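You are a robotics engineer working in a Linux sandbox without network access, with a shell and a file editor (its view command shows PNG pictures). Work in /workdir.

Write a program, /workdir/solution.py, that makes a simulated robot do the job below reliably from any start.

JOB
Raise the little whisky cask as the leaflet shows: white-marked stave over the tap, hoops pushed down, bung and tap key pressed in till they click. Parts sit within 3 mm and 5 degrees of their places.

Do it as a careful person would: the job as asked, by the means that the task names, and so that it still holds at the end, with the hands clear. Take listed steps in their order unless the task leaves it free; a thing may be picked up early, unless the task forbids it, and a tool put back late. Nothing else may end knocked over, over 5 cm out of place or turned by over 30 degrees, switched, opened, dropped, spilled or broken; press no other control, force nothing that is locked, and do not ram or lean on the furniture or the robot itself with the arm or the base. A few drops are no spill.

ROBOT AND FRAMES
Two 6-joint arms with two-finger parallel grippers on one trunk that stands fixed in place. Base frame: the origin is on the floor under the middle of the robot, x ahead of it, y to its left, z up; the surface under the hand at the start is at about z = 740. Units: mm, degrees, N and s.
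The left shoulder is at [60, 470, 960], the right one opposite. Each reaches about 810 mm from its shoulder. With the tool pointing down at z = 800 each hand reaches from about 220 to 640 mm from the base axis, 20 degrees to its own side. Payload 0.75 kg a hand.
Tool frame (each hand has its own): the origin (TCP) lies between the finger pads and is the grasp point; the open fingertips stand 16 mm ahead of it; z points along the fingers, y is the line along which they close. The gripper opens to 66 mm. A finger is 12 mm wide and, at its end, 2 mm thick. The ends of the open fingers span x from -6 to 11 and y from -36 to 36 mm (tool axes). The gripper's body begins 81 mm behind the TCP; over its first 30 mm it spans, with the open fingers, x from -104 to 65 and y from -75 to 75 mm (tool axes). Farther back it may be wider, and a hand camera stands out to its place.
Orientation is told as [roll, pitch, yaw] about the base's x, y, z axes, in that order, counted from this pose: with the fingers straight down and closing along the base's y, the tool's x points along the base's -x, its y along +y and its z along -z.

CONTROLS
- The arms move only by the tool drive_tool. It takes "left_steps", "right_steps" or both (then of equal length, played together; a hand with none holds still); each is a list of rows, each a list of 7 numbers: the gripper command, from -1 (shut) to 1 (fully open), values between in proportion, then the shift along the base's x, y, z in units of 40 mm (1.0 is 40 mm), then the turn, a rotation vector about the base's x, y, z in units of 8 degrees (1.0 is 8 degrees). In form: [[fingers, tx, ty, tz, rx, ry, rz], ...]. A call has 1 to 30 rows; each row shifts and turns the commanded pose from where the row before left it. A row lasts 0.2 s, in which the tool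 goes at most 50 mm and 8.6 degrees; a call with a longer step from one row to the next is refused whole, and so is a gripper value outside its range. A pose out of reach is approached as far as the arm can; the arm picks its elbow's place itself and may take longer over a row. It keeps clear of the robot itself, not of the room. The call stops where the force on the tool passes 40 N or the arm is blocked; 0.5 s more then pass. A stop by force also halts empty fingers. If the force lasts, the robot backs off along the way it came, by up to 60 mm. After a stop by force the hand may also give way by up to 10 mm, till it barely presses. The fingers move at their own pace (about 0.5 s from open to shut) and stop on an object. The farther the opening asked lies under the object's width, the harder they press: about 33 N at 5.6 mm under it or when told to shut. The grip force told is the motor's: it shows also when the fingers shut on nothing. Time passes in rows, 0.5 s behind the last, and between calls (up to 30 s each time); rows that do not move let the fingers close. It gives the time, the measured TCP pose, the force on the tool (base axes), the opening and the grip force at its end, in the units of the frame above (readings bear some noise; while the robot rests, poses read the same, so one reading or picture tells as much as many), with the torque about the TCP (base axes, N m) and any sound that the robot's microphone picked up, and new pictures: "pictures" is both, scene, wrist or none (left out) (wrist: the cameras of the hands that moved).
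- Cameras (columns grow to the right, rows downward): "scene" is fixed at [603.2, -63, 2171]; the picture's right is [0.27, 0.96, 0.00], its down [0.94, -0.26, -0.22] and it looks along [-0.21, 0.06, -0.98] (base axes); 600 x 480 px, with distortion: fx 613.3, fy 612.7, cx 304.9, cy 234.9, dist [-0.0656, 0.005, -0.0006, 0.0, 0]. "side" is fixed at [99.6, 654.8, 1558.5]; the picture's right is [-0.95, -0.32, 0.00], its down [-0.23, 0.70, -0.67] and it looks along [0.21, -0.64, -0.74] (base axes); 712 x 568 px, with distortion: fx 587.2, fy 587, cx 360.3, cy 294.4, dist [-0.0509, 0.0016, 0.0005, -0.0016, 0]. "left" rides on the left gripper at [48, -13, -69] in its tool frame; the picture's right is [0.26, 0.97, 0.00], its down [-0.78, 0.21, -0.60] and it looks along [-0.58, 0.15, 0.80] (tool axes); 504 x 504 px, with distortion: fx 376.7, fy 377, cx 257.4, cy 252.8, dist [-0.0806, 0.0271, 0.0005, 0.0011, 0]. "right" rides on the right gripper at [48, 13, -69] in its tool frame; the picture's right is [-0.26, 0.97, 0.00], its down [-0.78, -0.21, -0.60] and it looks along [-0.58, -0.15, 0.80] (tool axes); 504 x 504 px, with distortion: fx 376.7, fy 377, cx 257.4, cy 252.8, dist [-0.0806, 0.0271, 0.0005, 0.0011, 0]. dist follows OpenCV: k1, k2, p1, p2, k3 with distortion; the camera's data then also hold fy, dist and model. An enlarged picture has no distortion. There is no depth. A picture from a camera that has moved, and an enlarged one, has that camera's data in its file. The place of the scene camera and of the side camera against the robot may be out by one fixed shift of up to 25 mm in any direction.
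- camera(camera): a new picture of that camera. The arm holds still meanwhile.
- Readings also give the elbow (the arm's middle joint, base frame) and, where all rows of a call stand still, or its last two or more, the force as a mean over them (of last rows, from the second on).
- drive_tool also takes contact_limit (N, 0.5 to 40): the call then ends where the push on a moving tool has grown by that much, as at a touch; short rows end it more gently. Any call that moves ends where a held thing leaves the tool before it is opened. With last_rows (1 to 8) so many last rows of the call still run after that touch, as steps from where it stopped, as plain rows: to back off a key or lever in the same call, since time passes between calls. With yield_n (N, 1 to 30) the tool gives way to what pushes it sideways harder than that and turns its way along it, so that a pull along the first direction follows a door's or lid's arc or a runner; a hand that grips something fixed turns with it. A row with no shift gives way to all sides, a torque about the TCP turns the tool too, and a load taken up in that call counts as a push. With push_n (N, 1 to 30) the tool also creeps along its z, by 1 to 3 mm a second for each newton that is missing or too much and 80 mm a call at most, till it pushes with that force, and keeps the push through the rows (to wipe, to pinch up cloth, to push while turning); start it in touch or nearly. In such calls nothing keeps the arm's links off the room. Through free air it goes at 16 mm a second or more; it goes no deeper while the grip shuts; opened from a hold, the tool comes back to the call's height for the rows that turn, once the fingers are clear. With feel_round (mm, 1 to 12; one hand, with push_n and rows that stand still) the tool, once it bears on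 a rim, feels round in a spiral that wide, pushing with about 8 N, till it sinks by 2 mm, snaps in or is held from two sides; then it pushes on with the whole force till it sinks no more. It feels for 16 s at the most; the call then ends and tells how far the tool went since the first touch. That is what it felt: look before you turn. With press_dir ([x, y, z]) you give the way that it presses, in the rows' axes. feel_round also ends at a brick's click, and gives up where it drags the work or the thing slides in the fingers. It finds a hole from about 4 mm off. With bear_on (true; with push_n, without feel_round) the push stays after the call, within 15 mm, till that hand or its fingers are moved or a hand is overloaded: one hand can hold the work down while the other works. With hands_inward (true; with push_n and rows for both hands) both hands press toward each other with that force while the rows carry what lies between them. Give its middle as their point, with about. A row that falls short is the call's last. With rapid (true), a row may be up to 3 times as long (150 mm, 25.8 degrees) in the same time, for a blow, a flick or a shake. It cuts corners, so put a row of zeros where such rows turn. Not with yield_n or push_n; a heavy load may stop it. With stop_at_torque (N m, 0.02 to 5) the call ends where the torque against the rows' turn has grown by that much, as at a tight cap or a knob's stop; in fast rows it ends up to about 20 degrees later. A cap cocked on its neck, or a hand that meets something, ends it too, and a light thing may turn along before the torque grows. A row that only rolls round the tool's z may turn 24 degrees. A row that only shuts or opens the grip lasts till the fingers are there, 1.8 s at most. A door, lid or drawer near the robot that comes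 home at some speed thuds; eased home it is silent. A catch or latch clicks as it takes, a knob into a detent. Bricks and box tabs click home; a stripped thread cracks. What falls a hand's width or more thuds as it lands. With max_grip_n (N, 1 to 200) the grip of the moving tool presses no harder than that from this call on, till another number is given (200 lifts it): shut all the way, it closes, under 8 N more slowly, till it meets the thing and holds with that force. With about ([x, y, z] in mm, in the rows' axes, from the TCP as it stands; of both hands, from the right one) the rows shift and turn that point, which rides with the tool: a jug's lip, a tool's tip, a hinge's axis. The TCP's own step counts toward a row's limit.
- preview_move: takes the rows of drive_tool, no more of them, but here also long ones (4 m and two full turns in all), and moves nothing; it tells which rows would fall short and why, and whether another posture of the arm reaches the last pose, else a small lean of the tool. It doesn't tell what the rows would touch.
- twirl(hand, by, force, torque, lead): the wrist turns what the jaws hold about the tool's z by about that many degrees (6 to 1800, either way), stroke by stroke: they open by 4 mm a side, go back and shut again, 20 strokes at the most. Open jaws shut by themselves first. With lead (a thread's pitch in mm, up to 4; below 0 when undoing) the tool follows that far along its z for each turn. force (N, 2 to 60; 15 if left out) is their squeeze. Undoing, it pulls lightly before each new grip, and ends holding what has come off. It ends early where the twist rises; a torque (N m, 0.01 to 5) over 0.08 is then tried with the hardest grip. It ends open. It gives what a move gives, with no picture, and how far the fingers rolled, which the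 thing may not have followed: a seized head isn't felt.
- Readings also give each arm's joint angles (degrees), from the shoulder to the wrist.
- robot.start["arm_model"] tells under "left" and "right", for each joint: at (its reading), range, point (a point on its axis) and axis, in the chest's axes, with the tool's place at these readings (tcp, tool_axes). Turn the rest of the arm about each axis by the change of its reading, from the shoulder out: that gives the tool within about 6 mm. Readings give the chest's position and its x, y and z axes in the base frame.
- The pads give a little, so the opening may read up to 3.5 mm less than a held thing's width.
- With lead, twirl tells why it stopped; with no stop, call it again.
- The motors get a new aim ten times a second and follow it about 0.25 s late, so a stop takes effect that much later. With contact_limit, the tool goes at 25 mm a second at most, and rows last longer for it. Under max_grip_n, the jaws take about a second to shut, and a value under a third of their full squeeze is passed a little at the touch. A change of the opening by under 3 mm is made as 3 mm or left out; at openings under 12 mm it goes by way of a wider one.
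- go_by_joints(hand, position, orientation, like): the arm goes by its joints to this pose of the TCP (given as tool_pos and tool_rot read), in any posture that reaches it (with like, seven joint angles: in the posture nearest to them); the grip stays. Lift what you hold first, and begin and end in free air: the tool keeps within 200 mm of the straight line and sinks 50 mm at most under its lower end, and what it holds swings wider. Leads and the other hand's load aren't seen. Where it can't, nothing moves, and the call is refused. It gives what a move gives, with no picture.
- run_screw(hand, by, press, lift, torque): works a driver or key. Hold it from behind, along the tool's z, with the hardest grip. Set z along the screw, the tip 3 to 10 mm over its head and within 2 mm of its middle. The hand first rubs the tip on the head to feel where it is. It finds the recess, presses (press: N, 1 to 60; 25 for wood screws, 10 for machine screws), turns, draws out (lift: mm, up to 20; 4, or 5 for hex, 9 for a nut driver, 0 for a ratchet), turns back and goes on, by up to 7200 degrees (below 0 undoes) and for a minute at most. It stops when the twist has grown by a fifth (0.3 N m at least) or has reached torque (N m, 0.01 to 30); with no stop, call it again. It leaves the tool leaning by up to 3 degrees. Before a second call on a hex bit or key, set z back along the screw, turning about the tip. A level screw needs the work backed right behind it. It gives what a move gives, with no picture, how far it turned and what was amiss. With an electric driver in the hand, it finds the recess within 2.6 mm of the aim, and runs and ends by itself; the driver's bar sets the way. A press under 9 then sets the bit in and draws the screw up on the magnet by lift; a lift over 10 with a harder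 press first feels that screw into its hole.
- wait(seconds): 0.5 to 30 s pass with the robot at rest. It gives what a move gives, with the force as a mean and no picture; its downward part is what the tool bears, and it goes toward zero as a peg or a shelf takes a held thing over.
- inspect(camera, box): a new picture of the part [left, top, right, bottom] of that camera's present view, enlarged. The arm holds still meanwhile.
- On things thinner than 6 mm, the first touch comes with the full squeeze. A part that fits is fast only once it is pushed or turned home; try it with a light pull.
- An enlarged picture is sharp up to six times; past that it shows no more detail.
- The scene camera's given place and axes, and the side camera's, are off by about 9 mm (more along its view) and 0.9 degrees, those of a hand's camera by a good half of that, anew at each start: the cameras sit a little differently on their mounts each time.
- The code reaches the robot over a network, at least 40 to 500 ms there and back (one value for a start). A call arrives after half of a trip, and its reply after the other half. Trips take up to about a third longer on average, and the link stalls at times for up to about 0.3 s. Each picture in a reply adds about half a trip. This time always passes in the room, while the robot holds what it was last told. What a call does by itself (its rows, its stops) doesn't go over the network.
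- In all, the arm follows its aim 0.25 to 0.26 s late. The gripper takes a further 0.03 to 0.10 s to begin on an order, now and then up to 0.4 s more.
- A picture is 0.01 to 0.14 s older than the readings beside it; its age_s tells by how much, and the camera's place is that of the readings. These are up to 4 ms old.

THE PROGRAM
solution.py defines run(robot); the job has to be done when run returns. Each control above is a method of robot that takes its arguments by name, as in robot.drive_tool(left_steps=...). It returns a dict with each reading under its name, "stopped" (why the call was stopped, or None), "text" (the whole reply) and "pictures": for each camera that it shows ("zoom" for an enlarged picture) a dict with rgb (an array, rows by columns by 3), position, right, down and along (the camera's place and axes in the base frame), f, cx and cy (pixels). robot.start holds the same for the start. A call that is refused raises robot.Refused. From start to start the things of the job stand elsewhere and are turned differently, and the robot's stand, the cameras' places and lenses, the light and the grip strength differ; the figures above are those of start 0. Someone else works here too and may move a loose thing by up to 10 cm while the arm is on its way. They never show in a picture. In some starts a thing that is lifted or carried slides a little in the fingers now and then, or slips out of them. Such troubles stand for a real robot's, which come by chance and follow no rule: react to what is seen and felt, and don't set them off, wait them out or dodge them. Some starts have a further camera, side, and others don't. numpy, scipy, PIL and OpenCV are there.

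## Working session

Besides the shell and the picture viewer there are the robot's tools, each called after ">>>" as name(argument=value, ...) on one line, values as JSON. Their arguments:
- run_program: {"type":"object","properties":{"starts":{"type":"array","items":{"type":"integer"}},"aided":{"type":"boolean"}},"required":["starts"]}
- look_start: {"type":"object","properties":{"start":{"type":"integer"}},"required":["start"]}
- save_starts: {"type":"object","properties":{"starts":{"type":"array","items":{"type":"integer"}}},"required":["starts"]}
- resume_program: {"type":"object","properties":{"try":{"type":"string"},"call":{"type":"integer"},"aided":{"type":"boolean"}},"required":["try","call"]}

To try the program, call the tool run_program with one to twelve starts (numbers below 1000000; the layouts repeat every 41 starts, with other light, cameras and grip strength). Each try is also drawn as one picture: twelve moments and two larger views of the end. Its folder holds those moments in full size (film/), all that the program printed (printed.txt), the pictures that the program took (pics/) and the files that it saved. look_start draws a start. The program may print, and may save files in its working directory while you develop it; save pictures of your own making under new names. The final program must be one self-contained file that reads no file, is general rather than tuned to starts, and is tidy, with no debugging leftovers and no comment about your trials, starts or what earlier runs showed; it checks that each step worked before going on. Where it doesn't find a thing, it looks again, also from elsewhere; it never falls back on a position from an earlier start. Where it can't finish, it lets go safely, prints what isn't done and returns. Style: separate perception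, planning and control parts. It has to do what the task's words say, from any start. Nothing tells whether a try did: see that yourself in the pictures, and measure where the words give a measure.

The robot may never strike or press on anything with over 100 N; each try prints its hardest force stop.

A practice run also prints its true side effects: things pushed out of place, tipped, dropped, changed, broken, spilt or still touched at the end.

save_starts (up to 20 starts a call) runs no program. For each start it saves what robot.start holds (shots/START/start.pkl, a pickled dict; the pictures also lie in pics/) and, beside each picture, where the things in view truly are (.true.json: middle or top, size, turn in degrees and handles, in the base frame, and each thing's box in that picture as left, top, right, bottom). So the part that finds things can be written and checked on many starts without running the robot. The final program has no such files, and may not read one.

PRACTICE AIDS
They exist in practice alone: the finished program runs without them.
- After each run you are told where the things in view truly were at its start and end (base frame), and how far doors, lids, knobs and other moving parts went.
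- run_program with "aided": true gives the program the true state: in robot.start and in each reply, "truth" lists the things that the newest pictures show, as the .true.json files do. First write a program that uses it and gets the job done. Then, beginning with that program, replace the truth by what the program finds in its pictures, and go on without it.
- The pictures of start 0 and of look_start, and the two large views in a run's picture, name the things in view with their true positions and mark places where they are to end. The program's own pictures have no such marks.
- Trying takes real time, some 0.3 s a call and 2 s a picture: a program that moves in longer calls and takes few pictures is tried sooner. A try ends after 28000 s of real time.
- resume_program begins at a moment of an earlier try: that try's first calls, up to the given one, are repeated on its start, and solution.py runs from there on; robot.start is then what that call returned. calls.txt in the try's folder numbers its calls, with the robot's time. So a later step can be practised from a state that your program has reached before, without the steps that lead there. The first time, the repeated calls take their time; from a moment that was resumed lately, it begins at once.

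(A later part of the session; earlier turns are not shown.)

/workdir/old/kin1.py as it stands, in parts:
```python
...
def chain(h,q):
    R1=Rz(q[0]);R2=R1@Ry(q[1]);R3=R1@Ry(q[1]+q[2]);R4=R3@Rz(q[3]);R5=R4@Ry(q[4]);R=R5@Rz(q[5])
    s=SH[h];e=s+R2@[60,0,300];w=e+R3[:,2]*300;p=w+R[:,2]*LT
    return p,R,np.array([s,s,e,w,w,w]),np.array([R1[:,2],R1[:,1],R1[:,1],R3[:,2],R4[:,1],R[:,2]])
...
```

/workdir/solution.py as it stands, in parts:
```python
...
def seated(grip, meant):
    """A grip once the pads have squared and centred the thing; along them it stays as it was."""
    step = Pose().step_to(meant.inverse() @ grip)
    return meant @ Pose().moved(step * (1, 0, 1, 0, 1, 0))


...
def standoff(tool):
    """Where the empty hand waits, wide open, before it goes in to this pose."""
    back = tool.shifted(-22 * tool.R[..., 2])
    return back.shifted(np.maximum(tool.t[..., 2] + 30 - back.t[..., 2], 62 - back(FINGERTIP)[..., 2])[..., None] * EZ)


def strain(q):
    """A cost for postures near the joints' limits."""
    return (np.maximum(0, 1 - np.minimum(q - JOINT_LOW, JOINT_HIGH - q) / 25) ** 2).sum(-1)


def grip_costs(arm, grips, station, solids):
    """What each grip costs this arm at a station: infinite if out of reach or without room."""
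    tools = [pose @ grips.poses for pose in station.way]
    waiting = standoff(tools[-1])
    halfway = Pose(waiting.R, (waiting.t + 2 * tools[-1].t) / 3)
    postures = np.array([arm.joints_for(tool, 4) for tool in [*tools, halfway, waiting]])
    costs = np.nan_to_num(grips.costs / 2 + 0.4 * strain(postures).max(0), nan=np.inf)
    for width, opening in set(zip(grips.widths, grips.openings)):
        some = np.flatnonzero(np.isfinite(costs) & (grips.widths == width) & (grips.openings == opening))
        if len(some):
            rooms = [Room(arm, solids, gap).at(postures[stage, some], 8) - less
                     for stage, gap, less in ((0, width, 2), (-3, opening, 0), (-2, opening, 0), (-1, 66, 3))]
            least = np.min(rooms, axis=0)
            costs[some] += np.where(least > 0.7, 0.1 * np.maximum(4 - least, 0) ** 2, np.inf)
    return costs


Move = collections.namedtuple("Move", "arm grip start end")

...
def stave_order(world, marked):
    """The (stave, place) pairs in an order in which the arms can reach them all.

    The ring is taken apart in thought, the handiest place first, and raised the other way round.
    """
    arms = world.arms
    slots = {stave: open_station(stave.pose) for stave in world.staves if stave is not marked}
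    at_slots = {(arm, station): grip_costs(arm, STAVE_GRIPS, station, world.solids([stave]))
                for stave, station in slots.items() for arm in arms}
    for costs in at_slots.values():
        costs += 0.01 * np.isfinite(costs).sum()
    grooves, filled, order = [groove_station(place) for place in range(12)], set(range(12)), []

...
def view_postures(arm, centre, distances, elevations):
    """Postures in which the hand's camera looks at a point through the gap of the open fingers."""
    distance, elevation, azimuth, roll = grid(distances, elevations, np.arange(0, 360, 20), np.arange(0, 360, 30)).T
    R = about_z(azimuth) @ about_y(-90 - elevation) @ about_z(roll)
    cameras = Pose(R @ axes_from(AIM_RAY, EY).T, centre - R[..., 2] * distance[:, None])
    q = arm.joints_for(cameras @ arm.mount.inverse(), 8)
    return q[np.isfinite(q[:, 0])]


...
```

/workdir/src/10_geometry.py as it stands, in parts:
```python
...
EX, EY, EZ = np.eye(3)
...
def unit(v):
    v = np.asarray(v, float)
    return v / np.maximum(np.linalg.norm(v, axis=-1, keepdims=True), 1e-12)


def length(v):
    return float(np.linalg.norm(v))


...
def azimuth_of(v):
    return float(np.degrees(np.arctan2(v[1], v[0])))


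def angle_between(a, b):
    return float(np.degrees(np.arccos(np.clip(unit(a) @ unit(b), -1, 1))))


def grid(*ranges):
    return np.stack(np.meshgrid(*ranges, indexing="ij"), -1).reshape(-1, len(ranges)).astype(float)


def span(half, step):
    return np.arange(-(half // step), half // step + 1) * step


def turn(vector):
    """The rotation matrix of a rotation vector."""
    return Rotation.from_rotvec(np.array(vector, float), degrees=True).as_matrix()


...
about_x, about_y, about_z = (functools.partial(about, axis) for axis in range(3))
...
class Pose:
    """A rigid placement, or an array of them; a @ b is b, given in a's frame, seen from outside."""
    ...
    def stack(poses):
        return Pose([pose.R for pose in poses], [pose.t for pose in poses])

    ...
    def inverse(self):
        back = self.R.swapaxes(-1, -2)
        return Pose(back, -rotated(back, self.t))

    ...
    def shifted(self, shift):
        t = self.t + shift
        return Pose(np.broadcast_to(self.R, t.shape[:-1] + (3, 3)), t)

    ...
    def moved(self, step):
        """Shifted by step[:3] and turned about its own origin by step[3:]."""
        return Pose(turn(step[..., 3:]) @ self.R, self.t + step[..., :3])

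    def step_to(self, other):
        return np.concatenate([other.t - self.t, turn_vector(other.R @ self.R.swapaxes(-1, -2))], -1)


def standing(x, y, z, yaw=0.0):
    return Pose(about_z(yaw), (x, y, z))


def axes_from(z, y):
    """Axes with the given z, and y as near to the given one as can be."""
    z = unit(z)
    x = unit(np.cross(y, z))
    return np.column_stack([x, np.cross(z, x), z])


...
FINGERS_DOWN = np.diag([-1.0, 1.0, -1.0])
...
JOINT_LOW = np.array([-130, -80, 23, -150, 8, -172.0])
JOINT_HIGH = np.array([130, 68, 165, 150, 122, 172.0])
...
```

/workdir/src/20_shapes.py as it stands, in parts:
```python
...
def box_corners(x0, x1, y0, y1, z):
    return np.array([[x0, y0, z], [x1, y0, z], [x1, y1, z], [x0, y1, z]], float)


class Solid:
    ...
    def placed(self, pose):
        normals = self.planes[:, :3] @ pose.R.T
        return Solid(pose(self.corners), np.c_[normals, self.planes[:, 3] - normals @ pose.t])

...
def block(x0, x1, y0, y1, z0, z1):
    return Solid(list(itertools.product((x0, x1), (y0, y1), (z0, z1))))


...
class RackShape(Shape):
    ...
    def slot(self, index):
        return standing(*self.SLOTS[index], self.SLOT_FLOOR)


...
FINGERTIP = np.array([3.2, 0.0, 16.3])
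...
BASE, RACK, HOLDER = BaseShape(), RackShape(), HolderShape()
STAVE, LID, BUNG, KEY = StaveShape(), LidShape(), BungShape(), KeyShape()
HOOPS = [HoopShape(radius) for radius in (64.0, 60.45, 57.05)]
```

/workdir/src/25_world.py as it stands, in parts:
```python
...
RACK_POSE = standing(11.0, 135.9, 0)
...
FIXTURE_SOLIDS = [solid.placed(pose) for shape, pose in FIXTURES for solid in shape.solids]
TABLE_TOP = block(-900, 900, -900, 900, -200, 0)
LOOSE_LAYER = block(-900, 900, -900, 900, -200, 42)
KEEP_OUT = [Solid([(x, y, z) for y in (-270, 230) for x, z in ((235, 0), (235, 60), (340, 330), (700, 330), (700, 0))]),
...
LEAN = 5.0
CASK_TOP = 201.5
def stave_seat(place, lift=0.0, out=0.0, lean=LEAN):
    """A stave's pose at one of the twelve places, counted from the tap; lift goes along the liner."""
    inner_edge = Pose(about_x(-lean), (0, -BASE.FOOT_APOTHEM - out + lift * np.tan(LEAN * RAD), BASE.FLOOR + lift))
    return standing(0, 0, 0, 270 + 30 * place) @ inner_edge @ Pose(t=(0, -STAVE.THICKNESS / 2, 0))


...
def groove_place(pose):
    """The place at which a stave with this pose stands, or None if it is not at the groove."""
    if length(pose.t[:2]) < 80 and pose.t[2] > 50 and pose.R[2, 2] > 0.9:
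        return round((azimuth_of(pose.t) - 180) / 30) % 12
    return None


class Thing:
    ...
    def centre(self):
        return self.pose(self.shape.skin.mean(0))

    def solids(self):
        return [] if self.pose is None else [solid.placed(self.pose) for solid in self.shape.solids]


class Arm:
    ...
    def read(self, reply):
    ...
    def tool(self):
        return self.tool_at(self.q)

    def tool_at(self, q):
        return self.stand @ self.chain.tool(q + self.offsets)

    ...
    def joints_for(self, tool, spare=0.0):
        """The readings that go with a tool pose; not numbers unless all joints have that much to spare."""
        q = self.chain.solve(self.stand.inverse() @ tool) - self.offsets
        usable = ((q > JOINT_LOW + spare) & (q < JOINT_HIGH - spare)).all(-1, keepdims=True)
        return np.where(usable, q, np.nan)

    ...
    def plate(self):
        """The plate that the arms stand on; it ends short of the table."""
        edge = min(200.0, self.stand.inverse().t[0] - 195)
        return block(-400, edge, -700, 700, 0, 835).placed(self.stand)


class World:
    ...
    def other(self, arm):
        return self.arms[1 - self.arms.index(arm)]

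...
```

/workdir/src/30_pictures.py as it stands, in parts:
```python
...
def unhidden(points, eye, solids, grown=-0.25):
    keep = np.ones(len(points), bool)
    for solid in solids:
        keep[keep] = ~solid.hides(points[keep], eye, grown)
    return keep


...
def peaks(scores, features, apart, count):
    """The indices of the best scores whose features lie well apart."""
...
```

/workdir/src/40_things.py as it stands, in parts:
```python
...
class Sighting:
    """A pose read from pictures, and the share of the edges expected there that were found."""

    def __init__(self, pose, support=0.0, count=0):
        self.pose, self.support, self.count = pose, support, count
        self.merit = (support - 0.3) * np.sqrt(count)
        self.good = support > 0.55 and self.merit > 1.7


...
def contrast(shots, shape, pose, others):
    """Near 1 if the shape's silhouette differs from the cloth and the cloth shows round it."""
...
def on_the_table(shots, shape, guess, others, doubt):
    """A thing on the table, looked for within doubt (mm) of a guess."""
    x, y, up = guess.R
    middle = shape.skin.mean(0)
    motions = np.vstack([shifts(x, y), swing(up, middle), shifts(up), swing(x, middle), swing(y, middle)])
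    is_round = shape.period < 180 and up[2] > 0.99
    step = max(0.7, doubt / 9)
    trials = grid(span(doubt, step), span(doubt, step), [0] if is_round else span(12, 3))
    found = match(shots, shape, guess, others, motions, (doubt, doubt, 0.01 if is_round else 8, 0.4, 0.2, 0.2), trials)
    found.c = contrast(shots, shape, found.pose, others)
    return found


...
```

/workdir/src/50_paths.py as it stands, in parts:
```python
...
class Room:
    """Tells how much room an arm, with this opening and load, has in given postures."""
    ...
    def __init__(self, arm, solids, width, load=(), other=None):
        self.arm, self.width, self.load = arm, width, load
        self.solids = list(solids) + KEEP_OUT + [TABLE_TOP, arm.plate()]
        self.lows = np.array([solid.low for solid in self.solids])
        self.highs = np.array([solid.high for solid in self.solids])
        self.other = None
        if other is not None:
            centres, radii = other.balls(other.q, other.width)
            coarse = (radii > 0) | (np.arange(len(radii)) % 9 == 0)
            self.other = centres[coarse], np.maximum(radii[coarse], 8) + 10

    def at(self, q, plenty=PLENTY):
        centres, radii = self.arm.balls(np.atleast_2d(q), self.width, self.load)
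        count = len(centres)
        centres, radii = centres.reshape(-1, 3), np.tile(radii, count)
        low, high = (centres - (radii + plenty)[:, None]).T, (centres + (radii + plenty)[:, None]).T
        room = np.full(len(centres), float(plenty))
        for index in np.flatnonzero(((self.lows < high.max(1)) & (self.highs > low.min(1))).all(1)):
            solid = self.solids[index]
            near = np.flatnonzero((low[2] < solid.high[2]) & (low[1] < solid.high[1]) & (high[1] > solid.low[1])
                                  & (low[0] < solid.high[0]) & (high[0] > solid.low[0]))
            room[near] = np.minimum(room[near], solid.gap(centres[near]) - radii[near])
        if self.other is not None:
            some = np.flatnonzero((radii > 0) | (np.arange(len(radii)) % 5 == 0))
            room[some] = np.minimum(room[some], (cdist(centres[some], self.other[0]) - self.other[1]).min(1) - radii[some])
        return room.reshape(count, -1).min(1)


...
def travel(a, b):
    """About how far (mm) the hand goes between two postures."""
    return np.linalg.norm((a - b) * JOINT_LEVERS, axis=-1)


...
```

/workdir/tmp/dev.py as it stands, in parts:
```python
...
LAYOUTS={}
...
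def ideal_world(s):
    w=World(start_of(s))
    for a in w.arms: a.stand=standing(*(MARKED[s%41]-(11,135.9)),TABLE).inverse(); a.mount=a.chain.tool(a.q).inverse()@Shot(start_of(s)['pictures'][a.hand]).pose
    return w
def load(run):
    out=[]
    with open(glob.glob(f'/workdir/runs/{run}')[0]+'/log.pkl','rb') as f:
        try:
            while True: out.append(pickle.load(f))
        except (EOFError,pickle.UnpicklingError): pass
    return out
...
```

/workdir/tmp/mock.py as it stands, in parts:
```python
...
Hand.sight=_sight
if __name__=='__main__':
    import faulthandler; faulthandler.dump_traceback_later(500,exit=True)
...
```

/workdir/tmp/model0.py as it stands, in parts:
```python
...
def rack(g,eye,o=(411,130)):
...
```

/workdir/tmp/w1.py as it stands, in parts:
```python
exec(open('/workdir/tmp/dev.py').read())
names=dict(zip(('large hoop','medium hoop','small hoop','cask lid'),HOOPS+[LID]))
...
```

```bash
cd /workdir; python3 - <<'EOF'
def sub(f,a,b):
    s=open(f).read(); assert s.count(a)==1,(f,a,s.count(a)); open(f,'w').write(s.replace(a,b))
f='src/40_things.py'
sub(f,'''    """A pose read from pictures, and the share of the edges expected there that were found."""

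    def __init__(self, pose, support=0.0, count=0):
        self.pose, self.support, self.count = pose, support, count
        self.merit = (support - 0.3) * np.sqrt(count)
        self.good = support > 0.55 and self.merit > 1.7
''','''    """A pose read from pictures; support is the share that was found of the count of edges expected there."""

    def __init__(self, pose, support=0.0, count=0, contrast=1.0):
        self.pose, self.support, self.count, self.contrast = pose, support, count, contrast
        self.quality = support - 0.6 * (1 - contrast)
        self.merit = (self.quality - 0.25) * np.sqrt(count)
        self.good = self.quality > 0.5 and self.merit > 1.8
''')
sub(f,'''    found.c = contrast(shots, shape, found.pose, others)
    return found
''','''    return Sighting(found.pose, found.support, found.count, contrast(shots, shape, found.pose, others))
''')
EOF
cat > src/55_routes.py <<'EOF'
# ======================================================================================
# Planning: grips, and routes from station to station
# ======================================================================================

FINGER_FACE = np.vstack([np.linspace((8, 0, 16.4), (17.6, 0, -31), 100), np.linspace((-1.7, 0, 16.4), (-18.9, 0, -31), 100)])

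Grip = collections.namedtuple("Grip", "pose width opening cost")


def pinches(edge, up, across, tilts, bite, width, opening, cost=0.0):
    """Grips that close along across over an edge.  The fingers lean by each tilt and reach bite below the edge."""
    along, grips = np.cross(across, up), []
    for tilt, side in itertools.product(tilts, (1, -1)):
        R = axes_from(turn(across * tilt) @ -up, side * across)
        heights, offsets = FINGER_FACE @ R.T @ up, FINGER_FACE @ R.T @ along
        touching = offsets[heights < heights.min() + bite]
        origin = edge - up * (heights.min() + bite) - along * (touching.min() + touching.max()) / 2
        grips.append(Grip(Pose(R, origin), width, opening, cost + 0.6 * (tilt / 60) ** 2))
    return grips


@functools.cache
def grips_for(shape):
    """The ways to hold a shape; a grip's pose is the tool's in the shape's frame."""
    if shape is STAVE:
        by_top = [pinches(STAVE.LENGTH * EZ, EZ, EY, span(65, 5), bite, STAVE.THICKNESS, opening, cost)
                  for bite, opening, cost in ((14, 20, 0), (10.5, 18, 0.4), (7.5, 16, 1.0))]
        by_edges = [pinches((0, 4.5 * side, 124), side * EY, EX, (-40, 0, 40), 7.5, 28, 42, 3) for side in (-1, 1)]
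        return sum(by_top + by_edges, [])
    if shape is LID:
        return pinches(LID.TOP * EZ, EZ, EY, span(50, 10), 13.5, 2 * LID.COLLAR, 48)
    if shape is BUNG:
        return [grip for opening, cost in ((44, 0), (35, 1))
                for grip in pinches(BUNG.TOP * EZ, EZ, EY, span(50, 10), 13.5, 2 * BUNG.RADIUS, opening, cost)]
    if shape is KEY:
        lying = [pinches(KEY.middle + KEY.THICKNESS / 2 * EY, KEY.rests[0][0].R[2], EX, (-40, -20, 0, 20, 30, 35, 38, 41), 7.5,
                         KEY.WIDTH, opening, cost) for opening, cost in ((52, 0), (43, 1))]
        return sum(lying, []) + pinches(KEY.TOP * EZ, EZ, EX, span(45, 15), 12, KEY.WIDTH, 52)
    up, outward = turn(-LEAN * EY) @ EZ, turn(-LEAN * EY) @ EX
    return pinches((shape.top_radius, 0, shape.HEIGHT), up, outward, span(50, 10), 8.5, shape.WALL, 14)


def seated(grip, meant):
    """A grip once the pads have squared and centred the thing; along them it stays as it was."""
    step = Pose().step_to(meant.inverse() @ grip)
    return meant @ Pose().moved(step * (1, 0, 1, 0, 1, 0))


class Station:
    """Where a thing can be let go: its poses on the way there, first in free air and then in touch.

    With a force, the last bit of the way has to be pressed.
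    """

    def __init__(self, above, down, force=0):
        self.above, self.down, self.force = above, down[:-1] if force else down, force
        self.way, self.pose = above + down, down[-1]


def groove_station(place, pose=None):
    lift = 40 if place == 0 else 21
    down = [stave_seat(place, lift, -2, 3), stave_seat(place, 0, -2, 3), stave_seat(place)] if pose is None else [pose]
    return Station([stave_seat(place, lift, 13, 3), stave_seat(place, lift, 3, 3)], down)


def alike(shape, pose):
    """The poses that look the same as this one."""
    return [pose @ Pose(about_z(angle)) for angle in range(0, 360, shape.period)]


def stations_at(shape, pose):
    """The stations for a thing that rests in this pose, one for each of its symmetries."""
    if shape is STAVE and groove_place(pose) is not None:
        return [groove_station(groove_place(pose), pose)]
    over_cask = shape in HOOPS and length(pose.t[:2]) < 60
    lift = max(52, CASK_TOP + 25 - pose.t[2]) if over_cask else 52
    return [Station([same.shifted(lift * EZ)], [same]) for same in alike(shape, pose)]


def home_stations(thing):
    """The stations from which a thing gets to its home."""
    def station(pose):
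        if thing.shape in HOOPS:
            pose = Pose(pose.R, (0, 0, CASK_TOP - 3.5))
            return Station([pose.shifted(26 * EZ), pose.shifted(8 * EZ)], [pose])
        depth = {LID: LID.UNDERSIDE, BUNG: BUNG.SHANK, KEY: KEY.SHANK}[thing.shape]
        heights = depth + 20, depth + 4, depth - 6, 0
        poses = [pose.shifted(height * EZ) for height in heights]
        return Station(poses[:2], poses[2:], 12 if thing.shape is LID else 30)

    if thing.shape is STAVE:
        return [groove_station(groove_place(thing.home))]
    return [station(pose) for pose in alike(thing.shape, thing.home)]


def standoff(tool):
    """Where the empty hand waits, wide open, before it goes in to this pose."""
    back = tool.shifted(-22 * tool.R[..., 2])
    return back.shifted(np.maximum(tool.t[..., 2] + 30 - back.t[..., 2], 62 - back(FINGERTIP)[..., 2])[..., None] * EZ)


def strain(q):
    """A cost for postures near the joints' limits."""
    return (np.maximum(0, 1 - np.minimum(q - JOINT_LOW, JOINT_HIGH - q) / 25) ** 2).sum(-1)


@functools.cache
def grip_table(shape):
    poses, *numbers = zip(*grips_for(shape))
    return Pose.stack(poses), *np.array(numbers, float)


def grip_costs(arm, shape, station, solids):
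    """What each grip costs this arm at a station: infinite if out of reach or without room."""
    poses, widths, openings, costs = grip_table(shape)
    tools = [pose @ poses for pose in station.way]
    waiting = standoff(tools[-1])
    halfway = Pose(waiting.R, (waiting.t + 2 * tools[-1].t) / 3)
    postures = arm.joints_for(Pose.stack([*tools, halfway, waiting]), 4)
    costs = np.nan_to_num(costs / 2 + 0.4 * strain(postures).max(0), nan=np.inf)
    for width, opening in set(zip(widths, openings)):
        least = np.where(np.isfinite(costs) & (widths == width) & (openings == opening), 8.0, np.nan)
        for stage, gap, less in ((-3, opening, 0), (-3, width, -0.5), (-2, opening, 0), (-1, 66, 3), (0, width, 2)):
            some = np.flatnonzero(least > 0.7)
            if len(some):
                least[some] = np.minimum(least[some], Room(arm, solids, gap).at(postures[stage, some], 8, tips_on_table=True) - less)
        costs += np.where(least <= 0.7, np.inf, 0.1 * np.fmax(4 - least, 0) ** 2)
    return costs


Move = collections.namedtuple("Move", "arm grip start end")


def cheapest_route(arms, shape, starts, relays, goals, costs_at):
    """(cost, moves) from a start to a goal, by way of relays if need be.  Each of them is a list of stations."""
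    stops = [starts, *relays, goals]
    tables = [np.array([[costs_at(arm, station) for arm in arms] for station in stop]) for stop in stops]
    least = np.array([table.min(0).ravel() for table in tables])
    pairs = least[:, None] + least[None]
    total, previous = dijkstra(pairs.min(2) + 2, indices=0, return_predecessors=True)
    here, moves = len(stops) - 1, []
    while previous[here] >= 0:
        arm, grip = divmod(pairs[previous[here], here].argmin(), len(grips_for(shape)))
        start, end = (stops[k][tables[k][:, arm, grip].argmin()] for k in (previous[here], here))
        moves.insert(0, Move(arms[arm], grips_for(shape)[grip], start, end))
        here = previous[here]
    return total[-1], moves


def table_relays(world, thing):
    """Free spots on the table, handy for both arms, where a thing can be laid down to be taken anew."""
    rest = max((rest for rest, _ in thing.shape.rests), key=lambda rest: rest.R[2] @ thing.pose.R[2])
    rest = rest.shifted(-rest(thing.shape.skin).mean(0) * (1, 1, 0))
    radius = max(np.linalg.norm(rest(thing.shape.skin)[:, :2], axis=1).max(), 42)
    spots = grid(np.arange(radius - 185, 232 - radius, 8), np.arange(radius - 350, 390 - radius, 8), [0])
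    for solid in world.solids([thing]):
        spots = spots[solid.gap(spots + solid.centre * EZ) > radius + 8]
    shoulders = np.array([arm.stand(arm.chain.shoulder) for arm in world.arms])
    spots = spots[sorted(set(peaks(-cdist(spots, shoulders).max(1), spots, 70, 7)))] if len(spots) else spots
    yaws = [0] if thing.shape.period < 180 and rest.R[2, 2] > 0.99 else range(0, 360, 30)
    return [stations_at(thing.shape, standing(*spot, yaw) @ rest) for spot in spots for yaw in yaws]


def upright_relays(world, stave):
    """The free places in the groove and slots in the rack."""
    taken = np.array([other.pose.t for other in world.staves if other.pose is not None] + [stave_seat(0).t])
    stations = [groove_station(place) for place in range(12)]
    stations += [stations_at(STAVE, RACK_POSE @ RACK.slot(index))[0] for index in range(12) if stave.pose.R[2, 2] < 0.9]
    return [[station] for station in stations if cdist([station.pose.t], taken).min() > 18]


def route_home(world, thing, arms):
    """The moves that bring a thing from where it rests to its home."""
    solids = world.solids([thing]) + [LOOSE_LAYER] * (thing.centre[2] > 55)
    costs_at = functools.cache(lambda arm, station: grip_costs(arm, thing.shape, station, solids))
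    starts, goals = stations_at(thing.shape, thing.pose), home_stations(thing)
    relays = upright_relays(world, thing) if thing.shape is STAVE else []
    cost, moves = cheapest_route(arms, thing.shape, starts, relays, goals, costs_at)
    if cost > 5 and thing.centre[2] < 55:
        cost, moves = cheapest_route(arms, thing.shape, starts, relays + table_relays(world, thing), goals, costs_at)
    return moves


def stave_order(world, marked):
    """The (stave, place) pairs in an order in which the arms can reach them all.

    The ring is taken apart in thought, the handiest place first, and raised the other way round.
    """
    arms = world.arms
    slots = {stations_at(STAVE, stave.pose)[0]: stave for stave in world.staves if stave is not marked}
    at_slots = {(arm, station): grip_costs(arm, STAVE, station, world.solids([stave]))
                for station, stave in slots.items() for arm in arms}
    for costs in at_slots.values():
        costs += 0.007 * np.isfinite(costs).sum()
    grooves, filled, order = [groove_station(place) for place in range(12)], set(range(12)), []

    @functools.cache
    def at_groove(arm, place, neighbours):
        solids = world.solids() + [STAVE.solids[0].placed(stave_seat(other)) for other in neighbours]
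        return grip_costs(arm, STAVE, grooves[place], solids)

    def costs_at(arm, station):
        if station in slots:
            return at_slots[arm, station]
        place = grooves.index(station)
        return at_groove(arm, place, frozenset(others & {(place + side) % 12 for side in (-1, 1)}))

    for _ in range(11):
        options = []
        for place in filled - {0}:
            others = filled - {place}
            relays = [[grooves[free]] for free in range(12) if free not in filled]
            cost, moves = cheapest_route(arms, STAVE, list(slots), relays, [grooves[place]], costs_at)
            beside = sum((place + side) % 12 in others for side in (-1, 1))
            options.append((cost + 0.6 * (place < 6) + 0.3 * beside, place, moves))
        _, place, moves = min(options, key=lambda option: option[0])
        order.append((slots.pop(moves[0].start if moves else next(iter(slots))), place))
        filled.remove(place)
    return [(marked, 0)] + order[::-1]


EOF
cat > src/57_views.py <<'EOF'
# ======================================================================================
# Planning: views, and pushes with the fingertips
# ======================================================================================

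AIM_RAY = unit([0, -0.25, 1])


def view_postures(arm, centre, distances, elevations):
    """Postures in which the hand's camera looks at a point through the gap of the open fingers."""
    distance, elevation, azimuth, roll = grid(distances, elevations, np.arange(0, 360, 20), np.arange(0, 360, 30)).T
    R = about_z(azimuth) @ about_y(-90 - elevation) @ about_z(roll)
    cameras = Pose(R @ axes_from(AIM_RAY, EY).T, centre - R[..., 2] * distance[:, None])
    q = arm.joints_for(cameras @ arm.mount.inverse(), 8)
    return q[np.isfinite(q[:, 0])]


def best_view(room, points, solids, distances, elevations, dislike):
    """(cost, posture) for a near view of these points with few of them hidden; dislike rates the camera's places."""
    arm, centre = room.arm, points.mean(0)
    postures = view_postures(arm, centre, distances, elevations)
    if not len(postures):
        return np.inf, None
    eyes = (arm.tool_at(postures) @ arm.mount).t
    costs = 0.5 * travel(postures, arm.q) + 4 * np.linalg.norm(eyes - centre, axis=1) + dislike(eyes)
    costs += 200 * strain(postures) + 8 * np.maximum(np.abs(postures[:, 3]) - 70, 0)
    order = np.argsort(costs)[:700]
    order = order[room.at(postures[order]) > 25]
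    order = order[np.sort(np.unique(np.round(eyes[order]), axis=0, return_index=True)[1])][:50]
    totals = [costs[k] + 2500 * (1 - unhidden(points, eyes[k], solids).mean()) for k in order]
    return (min(totals), postures[order[np.argmin(totals)]]) if totals else (np.inf, None)


def pushing_pose(arm, point, outward, solids):
    """(cost, tool) for the shut fingers to touch a point of the cask's side with their very tip, as steeply as can be."""
    swivel, tilt, roll = grid(span(75, 15), np.arange(15, 71, 5), np.arange(0, 360, 15)).T
    R = about_z(azimuth_of(outward) + swivel) @ about_y(tilt) @ about_z(roll) @ FINGERS_DOWN
    corners = box_corners(-1.7, 8, -2, 2, 16.4) @ R.swapaxes(-1, -2)
    proud = corners @ outward - (corners @ outward).min(1, keepdims=True)
    weights = np.exp(-proud)[..., None]
    tools = Pose(R, point - (corners * weights).sum(1) / weights.sum(1))
    postures = arm.joints_for(Pose.stack([tools.shifted(out * outward + up * EZ) for out, up in ((4, 2), (22, 12), (-3, -15))]), 5)
    costs = np.nan_to_num((tilt / 30) ** 2 + 0.3 * np.sort(proud)[:, 1] + strain(postures).max(0), nan=np.inf)
    order = np.argsort(costs)[:np.isfinite(costs).sum()]
    room = Room(arm, solids, 0)
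    for some in np.array_split(order, len(order) // 100 + 1) if len(order) else ():
        free = some[(room.at(postures[0, some], 8) > 3) & (room.at(postures[1, some], 20) > 12)]
        if len(free):
            return costs[free[0]], tools[free[0]]
    return np.inf, None


EOF
python3 - <<'EOF'
def sub(f,a,b):
    s=open(f).read(); assert s.count(a)==1,(f,a,s.count(a)); open(f,'w').write(s.replace(a,b))
f='/workdir/src/50_paths.py'
sub(f,'KEEP_OUT + [TABLE_TOP, arm.plate()]','KEEP_OUT + [arm.plate()]')
sub(f,'def at(self, q, plenty=PLENTY):','def at(self, q, plenty=PLENTY, tips_on_table=False):')
sub(f,'room = np.full(len(centres), float(plenty))','room = np.minimum(plenty, centres[:, 2] - radii + (np.where(radii > 0, -4, 3) if tips_on_table else 0))')
sub('/workdir/src/25_world.py','TABLE_TOP = block(-900, 900, -900, 900, -200, 0)\n','')
EOF
cat > tmp/r2.py <<'EOF'
exec(open('/workdir/tmp/dev.py').read())
def gname(mv):
    g=mv.grip; tool=mv.end.pose@g.pose
    return f'{mv.arm.hand[0]}{angle_between(g.pose.R[:,2],-EZ):.0f}/{g.opening}'
if __name__=='__main__':
  for m,s in sorted(LAYOUTS.items(),key=lambda k:-np.hypot(k[0][0]-71,k[0][1]-606)):
    w=ideal_world(s); t0=time.time(); order=stave_order(w,w.staves[0]); t1=time.time(); out=[]
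    for a in w.arms: a.q=np.array([0,-45,120,0,70,0.])
    for st,k in order:
        st.home=stave_seat(k); moves=route_home(w,st,w.arms)
        out.append(f'{w.staves.index(st)}'+''.join(f'>{gname(mv)}>{groove_place(mv.end.pose)}' for mv in moves)+('' if moves else f'>FAIL{k}'))
        st.pose=stave_seat(k)
    print(tuple(map(int,m)),f'{t1-t0:.1f}s {time.time()-t1:.1f}s',' '.join(out))
EOF
timeout 550 python3 tmp/r2.py
```

```text
Traceback (most recent call last):
  File "/workdir/tmp/r2.py", line 10, in <module>
    st.home=stave_seat(k); moves=route_home(w,st,w.arms)
                                 ~~~~~~~~~~^^^^^^^^^^^^^
  File "/workdir/src/55_routes.py", line 174, in route_home
    solids = world.solids([thing]) + [LOOSE_LAYER] * (thing.centre[2] > 55)
                                     ~~~~~~~~~~~~~~^~~~~~~~~~~~~~~~~~~~~~~~
TypeError: can't multiply sequence by non-int of type 'numpy.bool'
```

```bash
cd /workdir; python3 - <<'EOF'
def sub(f,a,b):
    s=open(f).read(); assert s.count(a)==1,(f,a,s.count(a)); open(f,'w').write(s.replace(a,b))
f='/workdir/src/55_routes.py'
sub(f,'[LOOSE_LAYER] * (thing.centre[2] > 55)','([] if thing.on_table else [LOOSE_LAYER])')
sub(f,'thing.centre[2] < 55','thing.on_table')
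sub('/workdir/src/25_world.py','''        return self.pose(self.shape.skin.mean(0))
''','''        return self.pose(self.shape.skin.mean(0))

    @property
    def on_table(self):
        return self.centre[2] < 45
''')
EOF
cat > tmp/ed.py <<'EOF'
def sub(f,a,b):
    f='/workdir/'+f; s=open(f).read(); assert s.count(a)==1,(f,a,s.count(a)); open(f,'w').write(s.replace(a,b))
def between(f,a,b,new):
    f='/workdir/'+f; s=open(f).read(); assert s.count(a)==1,(f,a,s.count(a)); i=s.index(a); j=s.index(b,i+1) if b else len(s); open(f,'w').write(s[:i]+new+s[j:])
EOF
timeout 550 python3 tmp/r2.py
```

```text
(361, -20) 1.1s 2.5s 0>r0/20>0 11>l40/20>1>r10/20>3 9>l40/20>1>r10/20>2 10>l40/20>7>r0/20>10 8>l50/16>11 7>l40/18>1 6>r45/20>4 5>r40/20>5 4>r25/20>6 2>r10/20>9 3>r25/20>8 1>r15/20>7
(461, 81) 0.8s 1.9s 0>l30/20>0 6>l45/20>2>r15/20>5 4>l45/20>2>r10/20>4 11>l40/20>2>r25/20>6 9>l40/20>2>r10/20>3 7>l30/20>1>r25/20>9 5>l30/20>1>r15/20>10 2>l45/18>11 3>l40/18>2 1>l30/20>1 10>l30/20>7 8>l25/20>8
(461, 130) 0.9s 2.1s 0>l20/20>0 10>l30/20>2>r35/20>5 6>l30/20>2>r25/20>4 2>l50/16>3 7>l20/20>1>r25/20>10 8>l35/18>6 5>l25/20>2 3>l20/20>1 4>l25/20>7 11>l15/20>8 9>l15/20>9 1>l25/20>11
(411, 130) 0.9s 2.3s 0>l10/20>0 10>l20/20>2>r15/20>5 8>l20/20>2>r10/20>4 6>l40/18>3 4>l20/20>2 11>l15/20>1 2>l25/20>6 9>l15/20>7 7>l10/20>8 5>l10/20>9 3>l10/20>10 1>l15/20>11
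(511, 231) 0.7s 1.7s 0>l10/20>0 6>l30/20>3>r60/16>5 4>FAIL4 7>l5/20>9>l30/20>6 5>l25/20>3 3>l15/20>2 1>l10/20>1 8>l15/20>7 2>l10/20>8 9>l5/20>9 10>l10/20>10 11>l15/20>11
(461, 180) 0.9s 2.0s 0>l10/20>0 8>l30/20>3>r35/20>5 6>l30/20>3>r30/20>4 4>l30/20>3 10>l20/20>2 9>l10/20>1 2>l25/20>6 11>l15/20>7 7>l10/20>8 5>l10/20>9 3>l5/20>10 1>l10/20>11
(361, 131) 1.0s 2.6s 0>l5/20>0 10>l15/20>2>r0/20>4 8>l30/20>5 6>l30/20>3 4>l15/20>2 2>l10/20>1 11>l15/20>6 9>l10/20>11 7>l10/20>10 5>l5/20>9 3>l5/20>8 1>l10/20>7
(411, 180) 0.9s 2.3s 0>l0/20>0 8>l20/20>3>r25/20>4 6>l30/20>5 4>l20/20>3 2>l10/20>2 10>l10/20>1 9>l15/20>6 7>l10/20>7 5>l10/20>8 3>l10/20>9 11>l10/20>10 1>l10/20>11
(461, 230) 0.8s 2.1s 0>l0/20>0 6>l15/20>3>r50/20>5 4>l45/18>4 2>l15/20>3 8>l10/20>2 7>l10/20>1 5>l15/20>6 3>l10/20>7 1>l10/20>8 9>l10/20>9 10>l10/20>10 11>l10/20>11
(361, 180) 1.1s 2.7s 0>l0/20>0 8>l35/20>4 6>l10/20>3 4>l10/20>2 2>l10/20>1 10>l15/20>5 7>l10/20>11 9>l10/20>10 11>l10/20>9 5>l0/20>8 3>l5/20>7 1>l10/20>6
(411, 230) 1.0s 2.4s 0>l0/20>0 6>l5/20>1 4>l5/20>2 2>l5/20>3 8>l15/20>4 7>l10/20>5 5>l10/20>6 3>l5/20>7 1>l10/20>8 9>l10/20>9 10>l10/20>11 11>l10/20>10
(361, 230) 1.0s 2.5s 0>l0/20>0 6>l10/20>1 4>l10/20>2 2>l10/20>3 8>l10/20>4 7>l10/20>5 5>l10/20>6 3>l10/20>7 1>l10/20>8 9>l10/20>9 10>l10/20>11 11>l10/20>10
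(411, 280) 0.9s 2.3s 0>l0/20>0 4>l10/20>1 2>l10/20>2 5>l10/20>3 6>l10/20>4 3>l10/20>5 1>l10/20>8 7>l15/20>7 8>l10/20>6 9>l10/20>9 10>l10/20>10 11>l10/20>11
(411, 330) 0.9s 2.1s 0>l0/20>0 2>l10/20>1 1>l10/20>2 3>l10/20>3 4>l10/20>4 10>l10/20>5 5>l15/20>8 11>l10/20>7 6>l10/20>6 8>l10/20>9 7>l10/20>11 9>l10/20>10
```

```bash
cd /workdir; python3 - <<'EOF'
exec(open('tmp/ed.py').read())
between('src/55_routes.py','        by_top = [','    if shape is LID:','''        bites = (14, 20, 0), (10.5, 18, 0.4), (7.5, 16, 1.0)
        spots = [(0, span(65, 5))] + [(x, np.r_[-65:-34:5, 35:66:5]) for x in (-3.5, 3.5)]
        by_top = [pinches((x, 0, STAVE.LENGTH), EZ, EY, tilts, bite, STAVE.THICKNESS, opening, cost + abs(x) / 10)
                  for bite, opening, cost in bites for x, tilts in spots]
        by_edges = [pinches((0, 4.5 * side, 124), side * EY, EX, (-40, 0, 40), 7.5, 28, 42, 3) for side in (-1, 1)]
        return sum(by_top + by_edges, [])
''')
EOF
cat > tmp/r4.py <<'EOF'
exec(open('/workdir/tmp/r2.py').read().split("if __name__")[0])
rng=np.random.default_rng(0)
for s in (0,32,4,21,14,7,1,3):
    f=sorted(glob.glob(f'/workdir/runs/014_start{s}/ck_*.pkl'))[-1]
    class U(pickle.Unpickler):
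        def persistent_load(s,k): return None if k=='TR' else eval(k)
    job=U(open(f,'rb')).load()
    print(s,*[f"{(a.stand.inverse().t[:2]-MARKED[s]+(11,135.9)).round(0)} {a.offsets.round(1)}" for a in job.world.arms])
for s in (10,10,10,10,10,10,14,14,14,21,21,21,32,32,32,7,7):
    w=ideal_world(s); d=rng.normal(0,3,3)*(1,1,0)
    for a in w.arms: a.q=np.array([0,-45,120,0,70,0.]); a.offsets=rng.normal(0,1,6)*(2,1.5,2,3,3,3); a.stand=a.stand.shifted(d)
    order=stave_order(w,w.staves[0]); out=[]
    for st,k in order:
        st.home=stave_seat(k); moves=route_home(w,st,w.arms)
        if not moves or max(angle_between(mv.grip.pose.R[:,2],-EZ) for mv in moves)>42: out.append(f'{w.staves.index(st)}'+''.join(f'>{gname(mv)}>{groove_place(mv.end.pose)}' for mv in moves)+('' if moves else f'>FAIL{k}'))
        st.pose=stave_seat(k)
    print(s,' '.join(out))
EOF
timeout 550 python3 tmp/r4.py
```

```text
0 [ 1. -3.] [ 0.   0.1 -0.1 -1.  -0.7  3.4] [-9.  6.] [-0.1  0.1  0.1  2.4  0.9 -1.3]
32 [-3. -7.] [-0.  -0.1 -0.3 -2.8 -1.4  0.8] [ 4. -9.] [-0.   0.   0.3 -4.7  0.6 -2.5]
4 [1. 1.] [ 0.1  0.2 -0.1  0.5 -0.1  3. ] [-0.  3.] [ 0.   0.1 -0.7  0.6  0.3 -3.9]
21 [2. 3.] [ 0.   0.1  0.3  0.9 -0.6  1.5] [2. 4.] [ 0.  -0.   0.   0.9 -1.2  1.5]
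14 [6. 5.] [ 0.   0.2 -0.4  1.7 -0.1 -2.8] [-13.   8.] [-0.  -0.2 -0.1  2.6  1.6  1.3]
7 [-13.  -6.] [-0.  -0.   0.2 -2.1  2.2 -2.8] [-5. 14.] [ 0.  -0.2 -0.1  4.1 -1.3  1.4]
1 [13.  8.] [ 0.2 -0.2 -0.4  2.8 -0.3 -2.4] [-18.  10.] [-0.1 -0.1  0.2  3.9  1.5 -0.3]
3 [-6. -5.] [-0.   0.2 -0.2 -2.1  0.6 -1. ] [15. -5.] [ 0.  -0.  -0.2 -2.7 -1.7 -0.3]
10 4>l25/20>3>r60/16>5 2>l30/20>3>r60/16>4
10 6>l30/20>3>r60/16>5 4>l25/20>3>r60/16>4
10 6>l30/20>3>r60/16>5 4>l30/20>3>r60/16>4
10 6>l30/20>3>r55/18>5 4>l30/20>3>r55/18>4
10 4>l25/20>3>r60/16>5 2>l25/20>3>r60/16>4
10 4>l30/20>3>r60/16>5 2>l30/20>3>r60/16>4
14 4>l20/20>3>r50/20>5 2>l55/18>4
14 6>l15/20>3>r50/20>5
14 6>l15/20>3>r50/20>5
21 4>l45/20>2>r10/20>5 2>l45/20>2>r10/20>4 11>l45/20>2>r10/20>3 5>l45/18>11
21 5>l45/18>11
21 4>l45/20>2>r15/20>5 2>l45/20>2>r10/20>4 11>l45/20>2>r10/20>3 5>l45/18>11
32 7>l45/18>11 6>r45/20>5
32 6>r45/20>5 7>l45/20>11
32 7>l50/16>11
7 2>l50/18>3
7 2>l50/18>3
```

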